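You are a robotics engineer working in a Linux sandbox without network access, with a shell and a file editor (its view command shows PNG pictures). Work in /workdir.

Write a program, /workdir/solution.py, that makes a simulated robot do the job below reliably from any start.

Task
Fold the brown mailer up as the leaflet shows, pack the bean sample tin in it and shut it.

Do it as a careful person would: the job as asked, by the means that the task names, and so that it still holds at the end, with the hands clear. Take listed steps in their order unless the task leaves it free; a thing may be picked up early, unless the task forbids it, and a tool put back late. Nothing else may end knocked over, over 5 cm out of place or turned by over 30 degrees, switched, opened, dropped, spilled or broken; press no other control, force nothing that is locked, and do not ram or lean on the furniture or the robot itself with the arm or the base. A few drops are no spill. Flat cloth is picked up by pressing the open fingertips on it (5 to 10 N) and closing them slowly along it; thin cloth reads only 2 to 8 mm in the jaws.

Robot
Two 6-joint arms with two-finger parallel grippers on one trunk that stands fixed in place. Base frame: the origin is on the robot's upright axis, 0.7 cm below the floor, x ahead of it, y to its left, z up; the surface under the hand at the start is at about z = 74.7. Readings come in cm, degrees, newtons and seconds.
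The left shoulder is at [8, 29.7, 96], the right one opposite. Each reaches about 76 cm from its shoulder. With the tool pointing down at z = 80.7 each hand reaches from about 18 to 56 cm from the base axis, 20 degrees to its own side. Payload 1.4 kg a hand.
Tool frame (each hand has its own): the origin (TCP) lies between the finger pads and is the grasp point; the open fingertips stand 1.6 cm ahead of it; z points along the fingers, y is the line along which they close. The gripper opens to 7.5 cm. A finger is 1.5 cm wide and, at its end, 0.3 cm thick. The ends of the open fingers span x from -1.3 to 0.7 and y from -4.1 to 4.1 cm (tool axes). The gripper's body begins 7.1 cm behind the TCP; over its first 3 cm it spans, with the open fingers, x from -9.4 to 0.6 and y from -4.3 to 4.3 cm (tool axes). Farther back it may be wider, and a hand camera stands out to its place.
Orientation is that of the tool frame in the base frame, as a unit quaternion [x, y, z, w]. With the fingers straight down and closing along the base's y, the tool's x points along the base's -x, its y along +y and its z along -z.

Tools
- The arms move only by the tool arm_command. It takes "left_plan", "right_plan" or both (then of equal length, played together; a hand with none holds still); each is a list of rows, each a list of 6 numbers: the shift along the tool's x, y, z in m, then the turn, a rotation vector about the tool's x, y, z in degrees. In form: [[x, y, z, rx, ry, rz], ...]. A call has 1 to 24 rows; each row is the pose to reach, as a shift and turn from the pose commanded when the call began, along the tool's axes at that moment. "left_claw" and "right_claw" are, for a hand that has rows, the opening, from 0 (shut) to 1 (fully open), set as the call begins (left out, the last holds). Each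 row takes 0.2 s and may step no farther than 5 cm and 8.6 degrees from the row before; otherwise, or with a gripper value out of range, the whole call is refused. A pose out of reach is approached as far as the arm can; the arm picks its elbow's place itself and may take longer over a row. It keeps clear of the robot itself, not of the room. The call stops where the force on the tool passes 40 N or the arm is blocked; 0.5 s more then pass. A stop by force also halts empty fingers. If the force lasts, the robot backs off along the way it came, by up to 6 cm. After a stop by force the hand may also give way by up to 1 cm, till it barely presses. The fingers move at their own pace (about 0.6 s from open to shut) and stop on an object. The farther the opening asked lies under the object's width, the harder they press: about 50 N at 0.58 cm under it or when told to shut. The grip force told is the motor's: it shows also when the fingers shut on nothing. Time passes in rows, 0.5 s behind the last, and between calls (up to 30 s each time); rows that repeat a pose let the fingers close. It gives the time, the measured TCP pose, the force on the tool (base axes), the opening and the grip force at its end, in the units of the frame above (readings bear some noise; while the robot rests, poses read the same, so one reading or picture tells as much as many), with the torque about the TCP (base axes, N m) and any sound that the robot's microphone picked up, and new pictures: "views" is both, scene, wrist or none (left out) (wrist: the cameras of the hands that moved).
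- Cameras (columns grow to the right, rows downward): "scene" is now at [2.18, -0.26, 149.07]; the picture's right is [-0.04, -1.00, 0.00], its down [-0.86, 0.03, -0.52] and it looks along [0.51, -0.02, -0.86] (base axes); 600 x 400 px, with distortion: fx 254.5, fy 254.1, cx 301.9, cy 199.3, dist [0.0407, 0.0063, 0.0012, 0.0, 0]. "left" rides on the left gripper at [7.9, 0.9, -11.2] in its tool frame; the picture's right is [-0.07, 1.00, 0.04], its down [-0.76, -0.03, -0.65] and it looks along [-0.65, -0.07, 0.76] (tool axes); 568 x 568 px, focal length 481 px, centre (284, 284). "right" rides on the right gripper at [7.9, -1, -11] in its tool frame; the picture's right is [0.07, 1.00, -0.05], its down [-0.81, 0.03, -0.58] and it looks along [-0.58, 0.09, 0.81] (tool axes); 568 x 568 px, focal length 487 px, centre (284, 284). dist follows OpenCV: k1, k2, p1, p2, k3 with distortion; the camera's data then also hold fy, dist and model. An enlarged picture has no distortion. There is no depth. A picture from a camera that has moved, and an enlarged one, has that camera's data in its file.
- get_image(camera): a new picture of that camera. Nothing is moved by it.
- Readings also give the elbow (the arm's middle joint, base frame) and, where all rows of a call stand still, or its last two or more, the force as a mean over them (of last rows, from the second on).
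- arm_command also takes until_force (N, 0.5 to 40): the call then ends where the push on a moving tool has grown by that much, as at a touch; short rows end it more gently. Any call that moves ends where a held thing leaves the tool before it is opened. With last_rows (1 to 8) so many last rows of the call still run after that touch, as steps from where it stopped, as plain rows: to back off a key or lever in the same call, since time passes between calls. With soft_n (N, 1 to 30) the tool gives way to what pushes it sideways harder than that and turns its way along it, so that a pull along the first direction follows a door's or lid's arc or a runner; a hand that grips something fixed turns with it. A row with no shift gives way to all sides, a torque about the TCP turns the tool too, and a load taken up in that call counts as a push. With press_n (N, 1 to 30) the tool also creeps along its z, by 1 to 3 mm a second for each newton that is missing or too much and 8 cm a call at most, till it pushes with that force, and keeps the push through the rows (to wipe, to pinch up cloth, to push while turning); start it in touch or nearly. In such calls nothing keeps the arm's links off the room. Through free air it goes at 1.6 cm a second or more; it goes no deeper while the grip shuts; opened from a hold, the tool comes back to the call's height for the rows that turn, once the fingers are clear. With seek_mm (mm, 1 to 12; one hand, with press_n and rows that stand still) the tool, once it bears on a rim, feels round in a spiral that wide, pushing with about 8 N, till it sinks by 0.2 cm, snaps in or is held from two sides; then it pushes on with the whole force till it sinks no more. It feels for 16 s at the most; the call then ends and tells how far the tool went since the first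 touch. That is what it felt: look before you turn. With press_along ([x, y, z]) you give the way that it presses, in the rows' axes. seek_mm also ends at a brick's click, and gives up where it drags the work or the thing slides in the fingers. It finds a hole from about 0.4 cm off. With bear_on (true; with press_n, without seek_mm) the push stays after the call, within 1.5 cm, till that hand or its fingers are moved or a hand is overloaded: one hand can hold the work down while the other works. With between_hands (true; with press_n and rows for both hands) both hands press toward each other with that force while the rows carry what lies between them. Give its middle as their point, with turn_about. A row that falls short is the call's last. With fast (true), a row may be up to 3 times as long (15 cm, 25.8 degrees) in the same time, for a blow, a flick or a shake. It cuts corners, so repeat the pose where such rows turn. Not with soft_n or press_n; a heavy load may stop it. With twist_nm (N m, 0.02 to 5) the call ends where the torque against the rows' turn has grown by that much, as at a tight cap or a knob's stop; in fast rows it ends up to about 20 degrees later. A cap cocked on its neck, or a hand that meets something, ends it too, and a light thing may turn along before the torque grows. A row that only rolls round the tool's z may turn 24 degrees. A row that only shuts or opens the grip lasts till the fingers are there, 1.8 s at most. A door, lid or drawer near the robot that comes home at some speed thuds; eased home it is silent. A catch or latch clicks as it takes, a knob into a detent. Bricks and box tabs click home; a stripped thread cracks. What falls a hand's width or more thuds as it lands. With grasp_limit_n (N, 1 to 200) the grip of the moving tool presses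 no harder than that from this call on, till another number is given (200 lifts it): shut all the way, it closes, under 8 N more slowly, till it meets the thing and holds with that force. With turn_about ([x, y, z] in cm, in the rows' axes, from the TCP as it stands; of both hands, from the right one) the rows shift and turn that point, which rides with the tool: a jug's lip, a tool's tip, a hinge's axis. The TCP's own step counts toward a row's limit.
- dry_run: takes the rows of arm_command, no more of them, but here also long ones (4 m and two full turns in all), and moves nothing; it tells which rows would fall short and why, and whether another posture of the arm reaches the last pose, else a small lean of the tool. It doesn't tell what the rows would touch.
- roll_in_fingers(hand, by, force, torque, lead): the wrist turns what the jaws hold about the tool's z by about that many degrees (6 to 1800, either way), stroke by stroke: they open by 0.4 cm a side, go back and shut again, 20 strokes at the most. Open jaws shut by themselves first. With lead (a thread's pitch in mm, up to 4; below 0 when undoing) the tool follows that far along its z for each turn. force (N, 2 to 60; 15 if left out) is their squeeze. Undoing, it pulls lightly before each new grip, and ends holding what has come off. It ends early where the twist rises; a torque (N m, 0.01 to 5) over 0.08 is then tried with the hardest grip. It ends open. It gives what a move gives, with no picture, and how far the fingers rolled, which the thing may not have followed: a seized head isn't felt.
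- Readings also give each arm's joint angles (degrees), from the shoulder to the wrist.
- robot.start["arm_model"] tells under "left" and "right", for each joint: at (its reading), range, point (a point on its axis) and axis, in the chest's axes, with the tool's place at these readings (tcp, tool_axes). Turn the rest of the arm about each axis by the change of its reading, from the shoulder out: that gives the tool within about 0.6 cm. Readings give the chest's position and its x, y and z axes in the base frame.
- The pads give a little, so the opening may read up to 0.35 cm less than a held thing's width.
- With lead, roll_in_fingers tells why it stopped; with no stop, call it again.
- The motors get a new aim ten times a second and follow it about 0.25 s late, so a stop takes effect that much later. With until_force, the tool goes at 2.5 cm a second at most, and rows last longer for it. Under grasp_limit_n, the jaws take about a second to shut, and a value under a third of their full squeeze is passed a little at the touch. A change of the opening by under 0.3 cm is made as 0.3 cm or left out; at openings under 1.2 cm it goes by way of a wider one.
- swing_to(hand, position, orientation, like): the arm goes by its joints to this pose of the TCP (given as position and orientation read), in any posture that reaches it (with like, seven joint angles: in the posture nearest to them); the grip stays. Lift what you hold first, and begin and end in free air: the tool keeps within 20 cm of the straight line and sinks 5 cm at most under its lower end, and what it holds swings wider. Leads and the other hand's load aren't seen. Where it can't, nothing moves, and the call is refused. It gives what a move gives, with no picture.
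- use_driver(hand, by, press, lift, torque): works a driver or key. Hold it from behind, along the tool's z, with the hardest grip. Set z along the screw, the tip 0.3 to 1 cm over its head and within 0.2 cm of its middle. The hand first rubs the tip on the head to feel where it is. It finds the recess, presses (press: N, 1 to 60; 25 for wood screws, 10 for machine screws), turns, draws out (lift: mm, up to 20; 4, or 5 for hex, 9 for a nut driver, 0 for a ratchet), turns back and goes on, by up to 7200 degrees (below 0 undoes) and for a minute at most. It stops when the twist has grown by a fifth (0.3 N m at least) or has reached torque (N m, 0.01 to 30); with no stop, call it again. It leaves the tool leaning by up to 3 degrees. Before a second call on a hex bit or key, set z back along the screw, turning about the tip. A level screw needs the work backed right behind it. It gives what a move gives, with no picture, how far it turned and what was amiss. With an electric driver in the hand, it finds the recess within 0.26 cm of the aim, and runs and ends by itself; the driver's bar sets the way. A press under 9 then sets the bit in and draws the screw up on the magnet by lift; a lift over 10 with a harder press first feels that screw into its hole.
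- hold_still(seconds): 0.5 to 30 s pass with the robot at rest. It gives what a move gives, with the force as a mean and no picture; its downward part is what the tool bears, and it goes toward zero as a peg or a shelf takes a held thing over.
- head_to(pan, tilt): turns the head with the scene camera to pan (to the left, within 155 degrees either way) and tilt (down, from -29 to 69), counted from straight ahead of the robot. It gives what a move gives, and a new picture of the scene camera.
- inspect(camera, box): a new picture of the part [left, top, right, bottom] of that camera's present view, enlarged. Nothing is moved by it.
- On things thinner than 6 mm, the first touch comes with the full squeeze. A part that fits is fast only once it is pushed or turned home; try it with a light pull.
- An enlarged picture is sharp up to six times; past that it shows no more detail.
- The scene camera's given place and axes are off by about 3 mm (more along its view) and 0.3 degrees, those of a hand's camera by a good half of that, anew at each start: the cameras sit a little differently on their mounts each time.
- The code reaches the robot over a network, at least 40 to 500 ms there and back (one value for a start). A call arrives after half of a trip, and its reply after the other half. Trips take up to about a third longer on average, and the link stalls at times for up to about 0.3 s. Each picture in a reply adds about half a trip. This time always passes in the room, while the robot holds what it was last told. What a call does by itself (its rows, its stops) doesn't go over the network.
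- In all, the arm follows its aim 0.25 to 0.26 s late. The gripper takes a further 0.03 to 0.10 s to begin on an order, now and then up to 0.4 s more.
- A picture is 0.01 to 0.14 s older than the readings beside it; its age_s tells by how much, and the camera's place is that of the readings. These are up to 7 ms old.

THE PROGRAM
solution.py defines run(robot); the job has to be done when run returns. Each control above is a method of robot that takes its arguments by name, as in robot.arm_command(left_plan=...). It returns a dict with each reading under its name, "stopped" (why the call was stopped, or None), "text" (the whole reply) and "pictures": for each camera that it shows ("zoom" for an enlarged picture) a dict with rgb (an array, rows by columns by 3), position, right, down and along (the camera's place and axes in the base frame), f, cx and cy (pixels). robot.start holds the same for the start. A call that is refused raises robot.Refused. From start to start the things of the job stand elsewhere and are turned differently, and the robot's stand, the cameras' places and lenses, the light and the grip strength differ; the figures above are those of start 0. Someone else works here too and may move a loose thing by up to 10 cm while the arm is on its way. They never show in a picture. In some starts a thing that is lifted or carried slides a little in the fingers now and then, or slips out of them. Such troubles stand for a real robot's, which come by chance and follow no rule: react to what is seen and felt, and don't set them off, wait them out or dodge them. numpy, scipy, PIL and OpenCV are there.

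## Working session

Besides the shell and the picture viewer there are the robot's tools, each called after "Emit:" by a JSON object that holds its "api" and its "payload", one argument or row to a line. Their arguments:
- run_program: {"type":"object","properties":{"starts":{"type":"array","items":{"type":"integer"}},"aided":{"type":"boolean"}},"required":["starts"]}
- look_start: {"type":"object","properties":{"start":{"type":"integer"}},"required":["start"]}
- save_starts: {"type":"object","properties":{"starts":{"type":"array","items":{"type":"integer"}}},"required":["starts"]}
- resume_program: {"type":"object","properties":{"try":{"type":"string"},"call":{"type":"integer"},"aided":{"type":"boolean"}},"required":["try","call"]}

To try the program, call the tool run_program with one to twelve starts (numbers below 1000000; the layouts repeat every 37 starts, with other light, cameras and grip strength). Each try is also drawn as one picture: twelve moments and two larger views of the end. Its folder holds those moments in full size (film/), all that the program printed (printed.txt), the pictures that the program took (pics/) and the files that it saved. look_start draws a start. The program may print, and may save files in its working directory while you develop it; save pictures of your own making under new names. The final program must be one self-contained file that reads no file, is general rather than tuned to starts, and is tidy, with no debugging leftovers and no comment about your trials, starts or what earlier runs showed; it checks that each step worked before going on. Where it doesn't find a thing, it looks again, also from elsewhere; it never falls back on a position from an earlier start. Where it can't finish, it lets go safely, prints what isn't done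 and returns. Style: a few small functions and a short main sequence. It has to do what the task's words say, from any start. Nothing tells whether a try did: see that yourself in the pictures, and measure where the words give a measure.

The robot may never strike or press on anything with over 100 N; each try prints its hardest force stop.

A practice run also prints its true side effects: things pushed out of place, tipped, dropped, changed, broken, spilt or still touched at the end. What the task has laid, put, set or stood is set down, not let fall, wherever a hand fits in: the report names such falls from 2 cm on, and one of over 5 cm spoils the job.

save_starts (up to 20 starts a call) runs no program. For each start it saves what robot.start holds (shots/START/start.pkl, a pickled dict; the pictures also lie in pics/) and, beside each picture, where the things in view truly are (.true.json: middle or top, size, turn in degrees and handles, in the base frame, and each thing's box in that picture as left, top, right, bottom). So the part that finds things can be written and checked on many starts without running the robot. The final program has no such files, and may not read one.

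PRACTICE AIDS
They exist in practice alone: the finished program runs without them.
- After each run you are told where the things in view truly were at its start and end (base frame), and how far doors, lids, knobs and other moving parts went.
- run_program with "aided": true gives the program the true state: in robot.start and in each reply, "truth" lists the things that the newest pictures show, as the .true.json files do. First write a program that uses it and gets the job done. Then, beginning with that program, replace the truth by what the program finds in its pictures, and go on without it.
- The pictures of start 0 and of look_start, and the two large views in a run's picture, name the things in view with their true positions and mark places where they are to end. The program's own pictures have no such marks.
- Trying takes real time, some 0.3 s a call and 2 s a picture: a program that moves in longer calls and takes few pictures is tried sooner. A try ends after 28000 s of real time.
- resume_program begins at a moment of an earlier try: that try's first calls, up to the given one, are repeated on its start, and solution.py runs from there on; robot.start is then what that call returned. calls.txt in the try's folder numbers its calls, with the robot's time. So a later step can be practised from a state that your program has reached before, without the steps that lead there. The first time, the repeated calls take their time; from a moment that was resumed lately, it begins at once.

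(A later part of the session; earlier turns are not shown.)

```bash
cd /workdir && ./ft 090 13
```

```text
from 089_start13/c442 .02999999999999403
 448 home r tip [8.5 -1.1 5.7] err [-.7 -.1 -0] m51 Router=89 Rtop=77 Rinner=16 
 449 down r tip [8.8 -1.3 3.2] err [-.5 -.8 -.3] m59 front=91 back=85 Rtop=93 Rinner=36 
 450 around r tip [8.9 1.4 1.3] err [-.9 -1.1 -.5] m42 back=86 Rtop=96 Rinner=50 
 451 shut 1.20 r tip [10.2 1.8 1.7] err [-.3 -.7 -.1] m41 Rtop=69 Rinner=107 LfrontE=97 
 452 palm 1.20 90.1 69.3 107.2 lean 46.8 r tip [10.2 1.9 1.7] err [-.3 -.6 .5] m41 
 453 palm 1.18 90.1 69.4 107.2 lean 45.9 r tip [10.5 1.5 1.1] err [0 -1 -.1] m41 
 454 palm .99 90.4 68.9 109.4 lean 46.3 r tip [10.5 1.8 1.4] err [0 -.7 .2] m41 
 455 palm .84 90.3 70.5 109.6 lean 46.3 r tip [10.5 1.7 1.4] err [0 -.8 .2] m41 
 456 palm 1.47 90.0 69.7 109.0 lean 46.7 r tip [10.3 1.8 1.5] err [-.2 -.7 .3] m41 
 457 palm 1.47 90.0 69.6 108.9 lean 47.1 r tip [10.1 2 1.7] err [-.4 -.5 .5] m41 
 458 palm 2.75 89.8 69.6 108.9 lean 48.6 r tip [9.6 2.5 2.1] err [-.9 0 .9] m41 
 459 off r tip [9.5 -.3 8.3] err [-.1 .2 .2] m38 
 462 seat r tip [10.5 -.3 6.4] err [.1 -.3 -.2] m47 
 LOOK 0 moved [0 .2 .8] 
## 466 one side 239s
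```

```bash
cd /workdir && ls && wc -l m*.py x*.py
```

```text
dev.py
dl.py
e.py
fake.py
ft
lay.pkl
lay2.pkl
lg.py
lib1.py
m1_geom.py
m2_motion.py
m3_model.py
m4_vision.py
m4_wision.py
m5_bench.py
m6_skills.py
m6_tidy.py
m7_steps.py
m8_shut.py
m9_main.py
mk
mo.py
model0.py
mont.py
old
pics
rec.pkl
runs
sh.py
shots
solution.py
start0
sub.py
t1.py
t2.py
t3.py
t4.py
tv.py
x1.py
x2.py
x3.py
x4.py
x5.py
x6.py
x7.py
x8.py
xd.py
  147 m1_geom.py
  152 m2_motion.py
  129 m3_model.py
  214 m4_vision.py
   89 m4_wision.py
  139 m5_bench.py
  226 m6_skills.py
  115 m6_tidy.py
  251 m7_steps.py
   95 m8_shut.py
  146 m9_main.py
    8 mo.py
   27 model0.py
   17 mont.py
   17 x1.py
   18 x2.py
    3 x3.py
    3 x4.py
    3 x5.py
    3 x6.py
    4 x7.py
    8 x8.py
  111 xd.py
 1925 total
```

```bash
cd /workdir && cat m1_geom.py m2_motion.py m3_model.py
```

```text
"""Fold the brown mailer as its leaflet shows, pack the bean sample tin and shut it.

Lengths are in cm, angles in degrees, forces in N. A hand's position is that of its fingertips.
The mailer's own axes: U to its right, V towards its lid, Z up, from the table under its middle.
"""
import re
from collections import namedtuple
from itertools import product

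import cv2
import numpy as np
from scipy.ndimage import map_coordinates
from scipy.optimize import least_squares
from scipy.spatial import ConvexHull
from scipy.spatial.distance import cdist
from scipy.spatial.transform import Rotation

U, V, Z = np.eye(3)
NIL, NOTHING = np.zeros(3), np.zeros((0, 4))
Pose = namedtuple('Pose', 'p R force', defaults=[NIL])


class Failed(Exception):
    """A step could not be done."""


# ---------------------------------------------------------------- geometry

def sin(a):
    return np.sin(np.radians(a))


def cos(a):
    return np.cos(np.radians(a))


def atan(y, x):
    return np.degrees(np.arctan2(y, x))


def norm(v):
    return np.linalg.norm(v, axis=-1)


def unit(v):
    return np.asarray(v, float) / norm(v)[..., None]


def turn(vector):
    return cv2.Rodrigues(np.radians(np.asarray(vector, float)))[0]


def turn_of(R):
    return Rotation.from_matrix(R).as_rotvec(degrees=True)


def axes(z, x):
    """The orientation with this z axis whose x axis is nearest to x."""
    z = unit(z)
    y = unit(np.cross(z, x))
    return np.column_stack([np.cross(y, z), y, z])


def between(a, b, count):
    """So many even steps from pose a to pose b, without a itself."""
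    swing = turn_of(a.R.T @ b.R)
    return [Pose(a.p + k * (b.p - a.p), a.R @ turn(k * swing), a.force + k * (b.force - a.force))
            for k in np.arange(1, count + 1) / count]


def step_count(a, b, shift, angle):
    return int(max(norm(b.p - a.p) / shift, norm(turn_of(a.R.T @ b.R)) / angle, norm(b.force - a.force) / 4)) + 1


# ---------------------------------------------------------------- the arms

UPPER_ARM, FOREARM, WRIST, ELBOW_BEND = 26.4, 25.22, 7.39, 14.1
TOOL = np.array([4.4, 0, 18.4])
TCP_TO_TIP = 1.6
MOUNT_FRONT, MOUNT_TOP, MOUNT_SHADOW = 15.5, 89.3, 22
JOINT_LOW = np.array([-148, -88, 2, -88, 2, -118])
JOINT_HIGH = np.array([173, 118, 175, 88, 178, 118])


def shoulder(side):
    return np.array([6, 30 * side, 96.])


def inverse(side, p, R):
    """Joint angles for a pose, and how far they are from the nearest limit."""
    d = p - R @ TOOL - shoulder(side)
    heading = atan(d[1], d[0])
    out, across, _ = turn(heading * Z).T
    pitch = atan(R[:, 2] @ out, R[2, 2]) % 360
    yaw = np.degrees(np.arcsin(np.clip(R[:, 2] @ across, -1, 1)))
    r, h = d @ out - 2 - WRIST * sin(pitch), d[2] - WRIST * cos(pitch)
    fold = (r * r + h * h - UPPER_ARM ** 2 - FOREARM ** 2) / (2 * UPPER_ARM * FOREARM)
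    elbow = np.degrees(np.arccos(np.clip(fold, -1, 1)))
    lift = atan(r, h) - atan(FOREARM * sin(elbow), UPPER_ARM + FOREARM * cos(elbow))
    x = cos(pitch) * out - sin(pitch) * Z
    q = np.array([-side * heading, lift, elbow + ELBOW_BEND, pitch - lift - elbow - ELBOW_BEND,
                  90 + side * yaw, side * atan(x @ R[:, 1], x @ R[:, 0])])
    return q, min(*(q - JOINT_LOW), *(JOINT_HIGH - q), 5 * (UPPER_ARM + FOREARM - np.hypot(r, h)))


def forward(side, q):
    """Position and orientation at these joint angles, with the joints' places and axes."""
    out, across, _ = turn(-side * q[0] * Z).T
    pitch = q[1:4].sum()
    slopes = np.array([90, q[1], q[1] + q[2] - ELBOW_BEND, pitch, pitch + 90])[:, None]
    links = sin(slopes) * out + cos(slopes) * Z
    places = shoulder(side) + np.cumsum([NIL, *links[:4] * [[2], [UPPER_ARM], [FOREARM], [WRIST]], NIL], 0)
    R = np.column_stack([links[4], across, links[3]]) @ turn(side * (90 - q[4]) * U) @ turn(-side * q[5] * Z)
    return (places[-1] + R @ TOOL, R, places,
            np.array([-side * Z, across, across, across, -side * links[4], -side * R[:, 2]]))


def hand_balls(gap):
    """Balls (x, y, z, radius) that make up a gripper and its camera, in the hand's axes."""
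    finger = [(0, .15, .5, .5), (0, .3, 1.5, .6), (-1.3, .3, 1.5, .6), *((x, .45, 3, .75) for x in (-.1, -1.5, -2.8)),
              *((x, 1, 5, 1.1) for x in (-.5, -2.5, -4.6)), *((x, 1.4, 7, 1.5) for x in (-.8, -3.2, -5.6, -8))]
    return np.array([(x, s * (gap / 2 + y), -back, r) for s in (1, -1) for x, y, back, r in finger]
                    + [(x, y, -9.1, 1.9) for x in (-1, -4.4, -7.8) for y in (-3, 0, 3)]
                    + [(-4.4, 0, -back, 3.1) for back in (12, 15, 18.4)]
                    + [(1, 0, -13.5, 1.3), (4, 0, -13.5, 1.3), (7.9, 0, -12.7, 2.5)])


SHUT_HAND = hand_balls(0)


def arm_balls(side, q, gap):
    p, R, places, spins = forward(side, q)
    hand = SHUT_HAND.copy()
    hand[:26, 1] += np.sign(hand[:26, 1]) * gap / 2
    hand[:, :3] = p + hand[:, :3] @ R.T
    limb = [*np.linspace(places[2], places[3], 6), places[4] + 5.5 * side * spins[4]]
    return np.vstack([hand, np.column_stack([limb, [6.5, 5, 4.5, 4.5, 4.5, 4.5, 3.8]])])


def ball_gap(some, others):
    return (cdist(some[:, :3], others[:, :3]) - some[:, 3:] - others[:, 3]).min(initial=99)



def mount_gap(balls):
    x, _, z, r = balls.T
    return min(np.hypot(np.maximum(x - MOUNT_FRONT, 0), np.maximum(z - MOUNT_TOP, 0)) - r) - 1.5

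STIFFNESS = np.radians([80, 80, 80, 10, 10, 10]) * 100
FRICTION = np.array([.42, 1.65, 1.0, 1.4, 1.1, 1.0])
PLAY, FLEX = np.array([.16, .1, 0, .15, .22, .33]), .06
USUAL_ERRORS = -.45 * np.isin(np.arange(24), (8, 9))
ERROR_SPREAD = np.repeat([2.5, 2.5, .3, .3, .6, .2, .15, .2], 3)
MID_JOINTS = np.array([25, 35, 75, 65, 90, 0])


class Arm:
    """One soft arm: where it truly is, and what to command so that it gets to a pose."""

    def __init__(self, name, side, reading):
        self.name, self.side = name, side
        self.errors, self.friction, self.sag = USUAL_ERRORS, FRICTION, np.zeros(6)
        self.load, self.contact, self.views, self.unsure = NOTHING, NIL, [], False
        self.take(reading)
        self.command = self.read
        self.goal = self.pose()

    def take(self, reading):
        R = Rotation.from_quat(reading[self.name + '_orientation']).as_matrix()
        self.read = Pose(reading[self.name + '_position'] + TCP_TO_TIP * R[:, 2], R)
        self.gap = reading[self.name + '_finger_gap']
        self.q = inverse(self.side, *self.read[:2])[0]

    def dead_band(self, q):
        return self.friction * [1, np.clip(.6 + .65 * sin(q[1]), .5, 1.3), 1, 1, 1, 1]

    def lag(self):
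        return inverse(self.side, *self.command[:2])[0] - self.q + self.sag

    def link_angles(self):
        free = np.clip(self.lag(), -FRICTION, FRICTION)
        return self.q - PLAY * free / FRICTION - FLEX * (self.lag() - free)

    def corrected(self, q, errors):
        """The true pose at these angles; errors are joint zeros, joint gains, the shoulder's shift and tilt."""
        p, R = forward(self.side, q + errors[:6] + errors[6:12] * (q - MID_JOINTS) / 50)[:2]
        tilt = turn(errors[15:18])
        return Pose(tilt @ (p - shoulder(self.side)) + shoulder(self.side) + errors[12:15], tilt @ R)

    def pose(self):
        return self.corrected(self.link_angles(), self.errors)

    def angles_for(self, pose):
        back, root = turn(-self.errors[15:18]), shoulder(self.side)
        q, margin = inverse(self.side, back @ (pose.p - self.errors[12:15] - root) + root, back @ pose.R)
        return q - self.errors[:6] - self.errors[6:12] * (q - MID_JOINTS) / 50, margin

    def balls(self, pose, gap=None):
        load = np.column_stack([pose.p + self.load[:, :3] @ pose.R.T, self.load[:, 3]])
        return np.vstack([arm_balls(self.side, inverse(self.side, *pose[:2])[0], self.gap if gap is None else gap), load])

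    def body(self):
        """The arm's balls where it is and where it is told to be."""
        return np.vstack([self.balls(self.pose()), self.balls(self.command)])

    def learn_friction(self, rests):
        """Fit each joint's friction and sag to how far it trailed its command at these rests."""
        bands = np.array([self.dead_band(q) * np.sign(lag) * (abs(lag) > .4 * self.dead_band(q)) for q, lag in rests])
        lags = np.array([lag for _, lag in rests]) * (bands != 0)
        terms = [np.column_stack([band, band != 0]) for band in bands.T]
        scale, bias = np.transpose([np.linalg.solve(A.T @ A + np.eye(2), A.T @ extra)
                                    for A, extra in zip(terms, (lags - bands).T)])
        self.friction, self.sag = self.friction * (1 + scale), self.sag - bias

    def strain(self, q, force):
        p, R, places, spins = forward(self.side, q)
        return np.cross(spins, p + R @ self.contact - places) @ force / STIFFNESS

    def commands(self, path):
        """Poses to command along a path: each joint leads by its friction and by the force wanted."""
        last, way, found = None, np.zeros(6), []
        for pose in path:
            q = self.angles_for(pose)[0]
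            strain = self.strain(q, pose.force)
            q = q + FLEX * strain
            way, last = way if last is None else np.clip(.7 * way + (q - last) / .08, -1, 1), q
            lead = way * self.dead_band(q) + strain
            found.append(Pose(*forward(self.side, q + lead + PLAY * np.clip(lead / FRICTION, -1, 1) - self.sag)[:2],
                              pose.force))
        return found

    def rows(self, commands):
        p, R, _ = self.command
        return [[*((R.T @ (c.p - TCP_TO_TIP * c.R[:, 2] - p) + TCP_TO_TIP * Z) / 100).tolist(),
                 *turn_of(R.T @ c.R).tolist()] for c in commands]


def in_rows(aims):
    """The aims for one or both arms after the first, with steps between them no longer than a row may be."""
    rows = aims[:1]
    for aim in aims[1:]:
        count = max(step_count(a, b, 4.6, 8.4) for a, b in zip(rows[-1], aim))
        rows += zip(*(between(a, b, count) for a, b in zip(rows[-1], aim)))
    return rows[1:]


class Rig:
    """The robot with both arms."""

    def __init__(self, robot):
        self.robot = robot
        self.arms = self.left, self.right = Arm('left', 1, robot.start), Arm('right', -1, robot.start)
        self.reply, self.clicks = robot.start, 0

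    def take(self, reply):
        self.reply = reply
        self.clicks += sum(line.count('click') for line in reply['text'].split('\n') if 'heard' in line)
        for arm in self.arms:
            arm.take(reply)
        return reply

    def move(self, ways, step=2.5, gap=None, **options):
        """Lead each arm of ways through its poses, in step with the other. False if they were stopped."""
        paths = {arm: [arm.goal if arm.goal.force.any() else arm.pose()] for arm in ways}
        for k in range(max(map(len, ways.values()))):
            goals = {arm: way[min(k, len(way) - 1)] for arm, way in ways.items()}
            count = max(step_count(paths[arm][-1], goals[arm], step, 2 + 1.5 * step) for arm in ways)
            for arm in ways:
                paths[arm] += between(paths[arm][-1], goals[arm], count)
                arm.goal = goals[arm]
        for path in paths.values():
            path.insert(-1, between(*path[-2:], 4)[2])
        aims = list(zip(*(arm.commands(paths[arm])[1:] for arm in ways)))
        if gap is not None:
            options[next(iter(ways)).name + '_claw'] = min(1., gap / 7.5)
        while aims:
            aims = in_rows([[arm.command for arm in ways]] + aims)
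            if self.send(dict(zip(ways, zip(*aims[:24]))), options):
                aims = aims[24:]
            elif (slip := re.search(r'row (\d+).*left the tool', self.reply['text'])) and not any(len(arm.load) for arm in ways):
                aims = aims[int(slip[1]) - 1:]
            else:
                return False
        return True

    def send(self, commands, options):
        plans = {arm.name + '_plan': arm.rows(poses) for arm, poses in commands.items()}
        reply = self.take(self.robot.arm_command(**plans, **options))
        done = not reply['stopped'] and 'out of reach' not in reply['text']
        for arm, poses in commands.items():
            arm.command, arm.unsure = poses[-1] if done else arm.read, arm.unsure or not done
        return done

    def swing(self, arm, pose):
        """Go to a pose in free air by the joints; after it the commanded pose is known for sure."""
        self.take(self.robot.swing_to(hand=arm.name, position=(pose.p - TCP_TO_TIP * pose.R[:, 2]).tolist(),
                                      orientation=Rotation.from_matrix(pose.R).as_quat().tolist()))
        arm.command, arm.goal, arm.unsure = pose, arm.pose(), False


# ---------------------------------------------------------------- the mailer

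TABLE_GUESS = 74.2
TIN, LABEL = (12.5, 5.5, 3.4), (4.4, 7.5)
CARD = .3
HALF_WIDTH, HALF_DEPTH, WALL = 10.85, 6.65, 6.25
Panel = namedtuple('Panel', 'parent hinge out corners')


def make_panels():
    """Each panel of the flat blank: its parent, a point of its crease, the way it extends, its corners."""
    def both(half):
        return half + [(-u, v) for u, v in half[::-1]]

    ear = [(10.5, 6.95), (16.3, 6.95), (16.65, 7.3), (16.65, 11.15), (14.2, 12.48), (10.5, 12.73)]
    table = {
        'base': (None, NIL, NIL, both([(10.85, -6.65), (10.85, 6.65)])),
        'front': ('base', 6.65, -V, both([(.4, -11.93), (.85, -12.28), (1.05, -12.9), (10.5, -12.9), (10.5, -6.65)])),
        'back': ('base', 6.65, V, both([(10.5, 6.65), (10.5, 12.9)])),
        'lid': ('back', 12.9, V, both([(9.7, 12.9), (9.7, 25.85)])),
        'tuck': ('lid', 25.85, V, both([(9.25, 25.85), (9.25, 29.3), (9.08, 30.2), (8.58, 30.93), (7.85, 31.43),
                                        (6.95, 31.6)]))}
    for side, s in (('right ', 1), ('left ', -1)):
        for name, (parent, crease, corners) in {
            'outer': ('base', 10.85, [(10.85, -6.65), (11.3, -6.8), (17.1, -6.8), (17.1, 6.8), (11.3, 6.8),
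                                      (10.85, 6.65)]),
            'top': (side + 'outer', 17.1, [(17.1, -6.4), (17.8, -6.4), (17.8, 6.4), (17.1, 6.4)]),
            'inner': (side + 'top', 17.8, [(u, v) for v, u in both([(6.4, 17.8), (6.08, 23.85), (4.75, 23.85),
                                                                    (4.5, 24.15), (2.45, 24.15), (2.2, 23.85)])]),
            'back ear': ('back', 10.5, ear),
            'front ear': ('front', 10.5, [(u, -v) for u, v in ear]),
            'wing': ('lid', 9.7, [(9.7, 13.2), (10.6, 13.36), (11.5, 13.85), (12.4, 14.62), (13.3, 15.72),
                                  (14.2, 17.1), (15.05, 18.7), (15.05, 23.35), (9.7, 25.25)])}.items():
            table[side + name] = (parent, crease, s * U, [(s * u, v) for u, v in corners])
    return {name: Panel(parent, crease * out + CARD / 2 * Z, out, np.array([(u, v, CARD / 2) for u, v in corners]))
            for name, (parent, crease, out, corners) in table.items()}


def rim_points(corners):
    return np.vstack([np.linspace(a, b, int(norm(b - a)) + 1, endpoint=False)
                      for a, b in zip(corners, np.roll(corners, -1, 0))])


def cover(corners):
    """Points spread over a panel and along its rim."""
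    inside = [(u, v, CARD / 2) for u, v in product(np.arange(-24, 32, 1.2), repeat=2)
              if cv2.pointPolygonTest(np.float32(corners[:, :2]), (u, v), True) > .5]
    return np.array([*rim_points(corners), *inside])


PANELS = make_panels()
COVER = {name: cover(panel.corners) for name, panel in PANELS.items()}


def family(name):
    """A panel and all that hangs on it."""
    return [name] + [kin for child in PANELS if PANELS[child].parent == name for kin in family(child)]


RIMS = {name: ConvexHull(np.vstack([PANELS[kin].corners[:, :2] for kin in family(name)])).equations for name in PANELS}


class Mailer:
    """Where the mailer lies (x, y, the table's z, yaw) and how far each crease is folded."""

    def __init__(self, place, folds=None):
        self.place, self.folds = np.array(place, float), dict(folds or dict.fromkeys(PANELS, 0.))

    def world(self, points):
        return self.place[:3] + points @ turn(self.place[3] * Z).T

    def local(self, points):
        return (points - self.place[:3]) @ turn(self.place[3] * Z)

    def hand(self, pose):
        R = turn(self.place[3] * Z)
        return Pose(self.world(pose.p), R @ pose.R, R @ pose.force)

    def folded(self, name, points):
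        """Where points of a panel of the flat blank are now, in the mailer's axes."""
        while name != 'base':
            panel = PANELS[name]
            points = panel.hinge + (points - panel.hinge) @ turn(self.folds[name] * np.cross(panel.out, Z)).T
            name = panel.parent
        return points

    def frames(self):
        """How each panel is turned and shifted from its place in the flat blank."""
        found = {'base': (np.eye(3), NIL)}
        for name, (parent, hinge, out, _) in list(PANELS.items())[1:]:
            R, t = found[parent]
            turned = R @ turn(self.folds[name] * (out[1] * U - out[0] * V))
            found[name] = turned, t + (R - turned) @ hinge
        return map(np.array, zip(*found.values()))

    def bent(self, name, angle):
        return Mailer(self.place, {**self.folds, name: angle})

    def ways(self, name):
        """The way a panel extends now, and the way it goes when it is folded further."""
        root, out, up = self.folded(name, np.array([NIL, PANELS[name].out, Z]))
        return out - root, up - root

    def angle_of(self, name, point):
        """How far a panel would have to be folded to pass through this point."""
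        out, up = self.bent(name, 0).ways(name)
        arm = point - self.folded(name, PANELS[name].hinge)
        return (atan(arm @ up, arm @ out) + 90) % 360 - 90

    def swept(self, name, top):
        return np.vstack([self.bent(name, angle).balls(family(name)) for angle in np.arange(top, self.folds[name], -12)])

    def balls(self, names=PANELS):
        points = np.vstack([self.folded(name, COVER[name]) for name in names])
        points = self.world(points[points[:, 2] > CARD])
        return np.column_stack([points, np.full(len(points), CARD)])


    def footprint(self):
        points = self.world(np.vstack([self.folded(name, COVER[name][::2]) for name in PANELS]) * (U + V) + TIN[2] / 2 * Z)
        return np.column_stack([points, np.full(len(points), CARD)])


def tin_balls(place):
    if place is None:
        return NOTHING
    points = np.array(list(product(np.linspace(-4.8, 4.8, 5), (-1.3, 1.3), [TIN[2] / 2])))
    return np.column_stack([place[:3] + points @ turn(place[3] * Z).T, np.full(len(points), 2.)])
```

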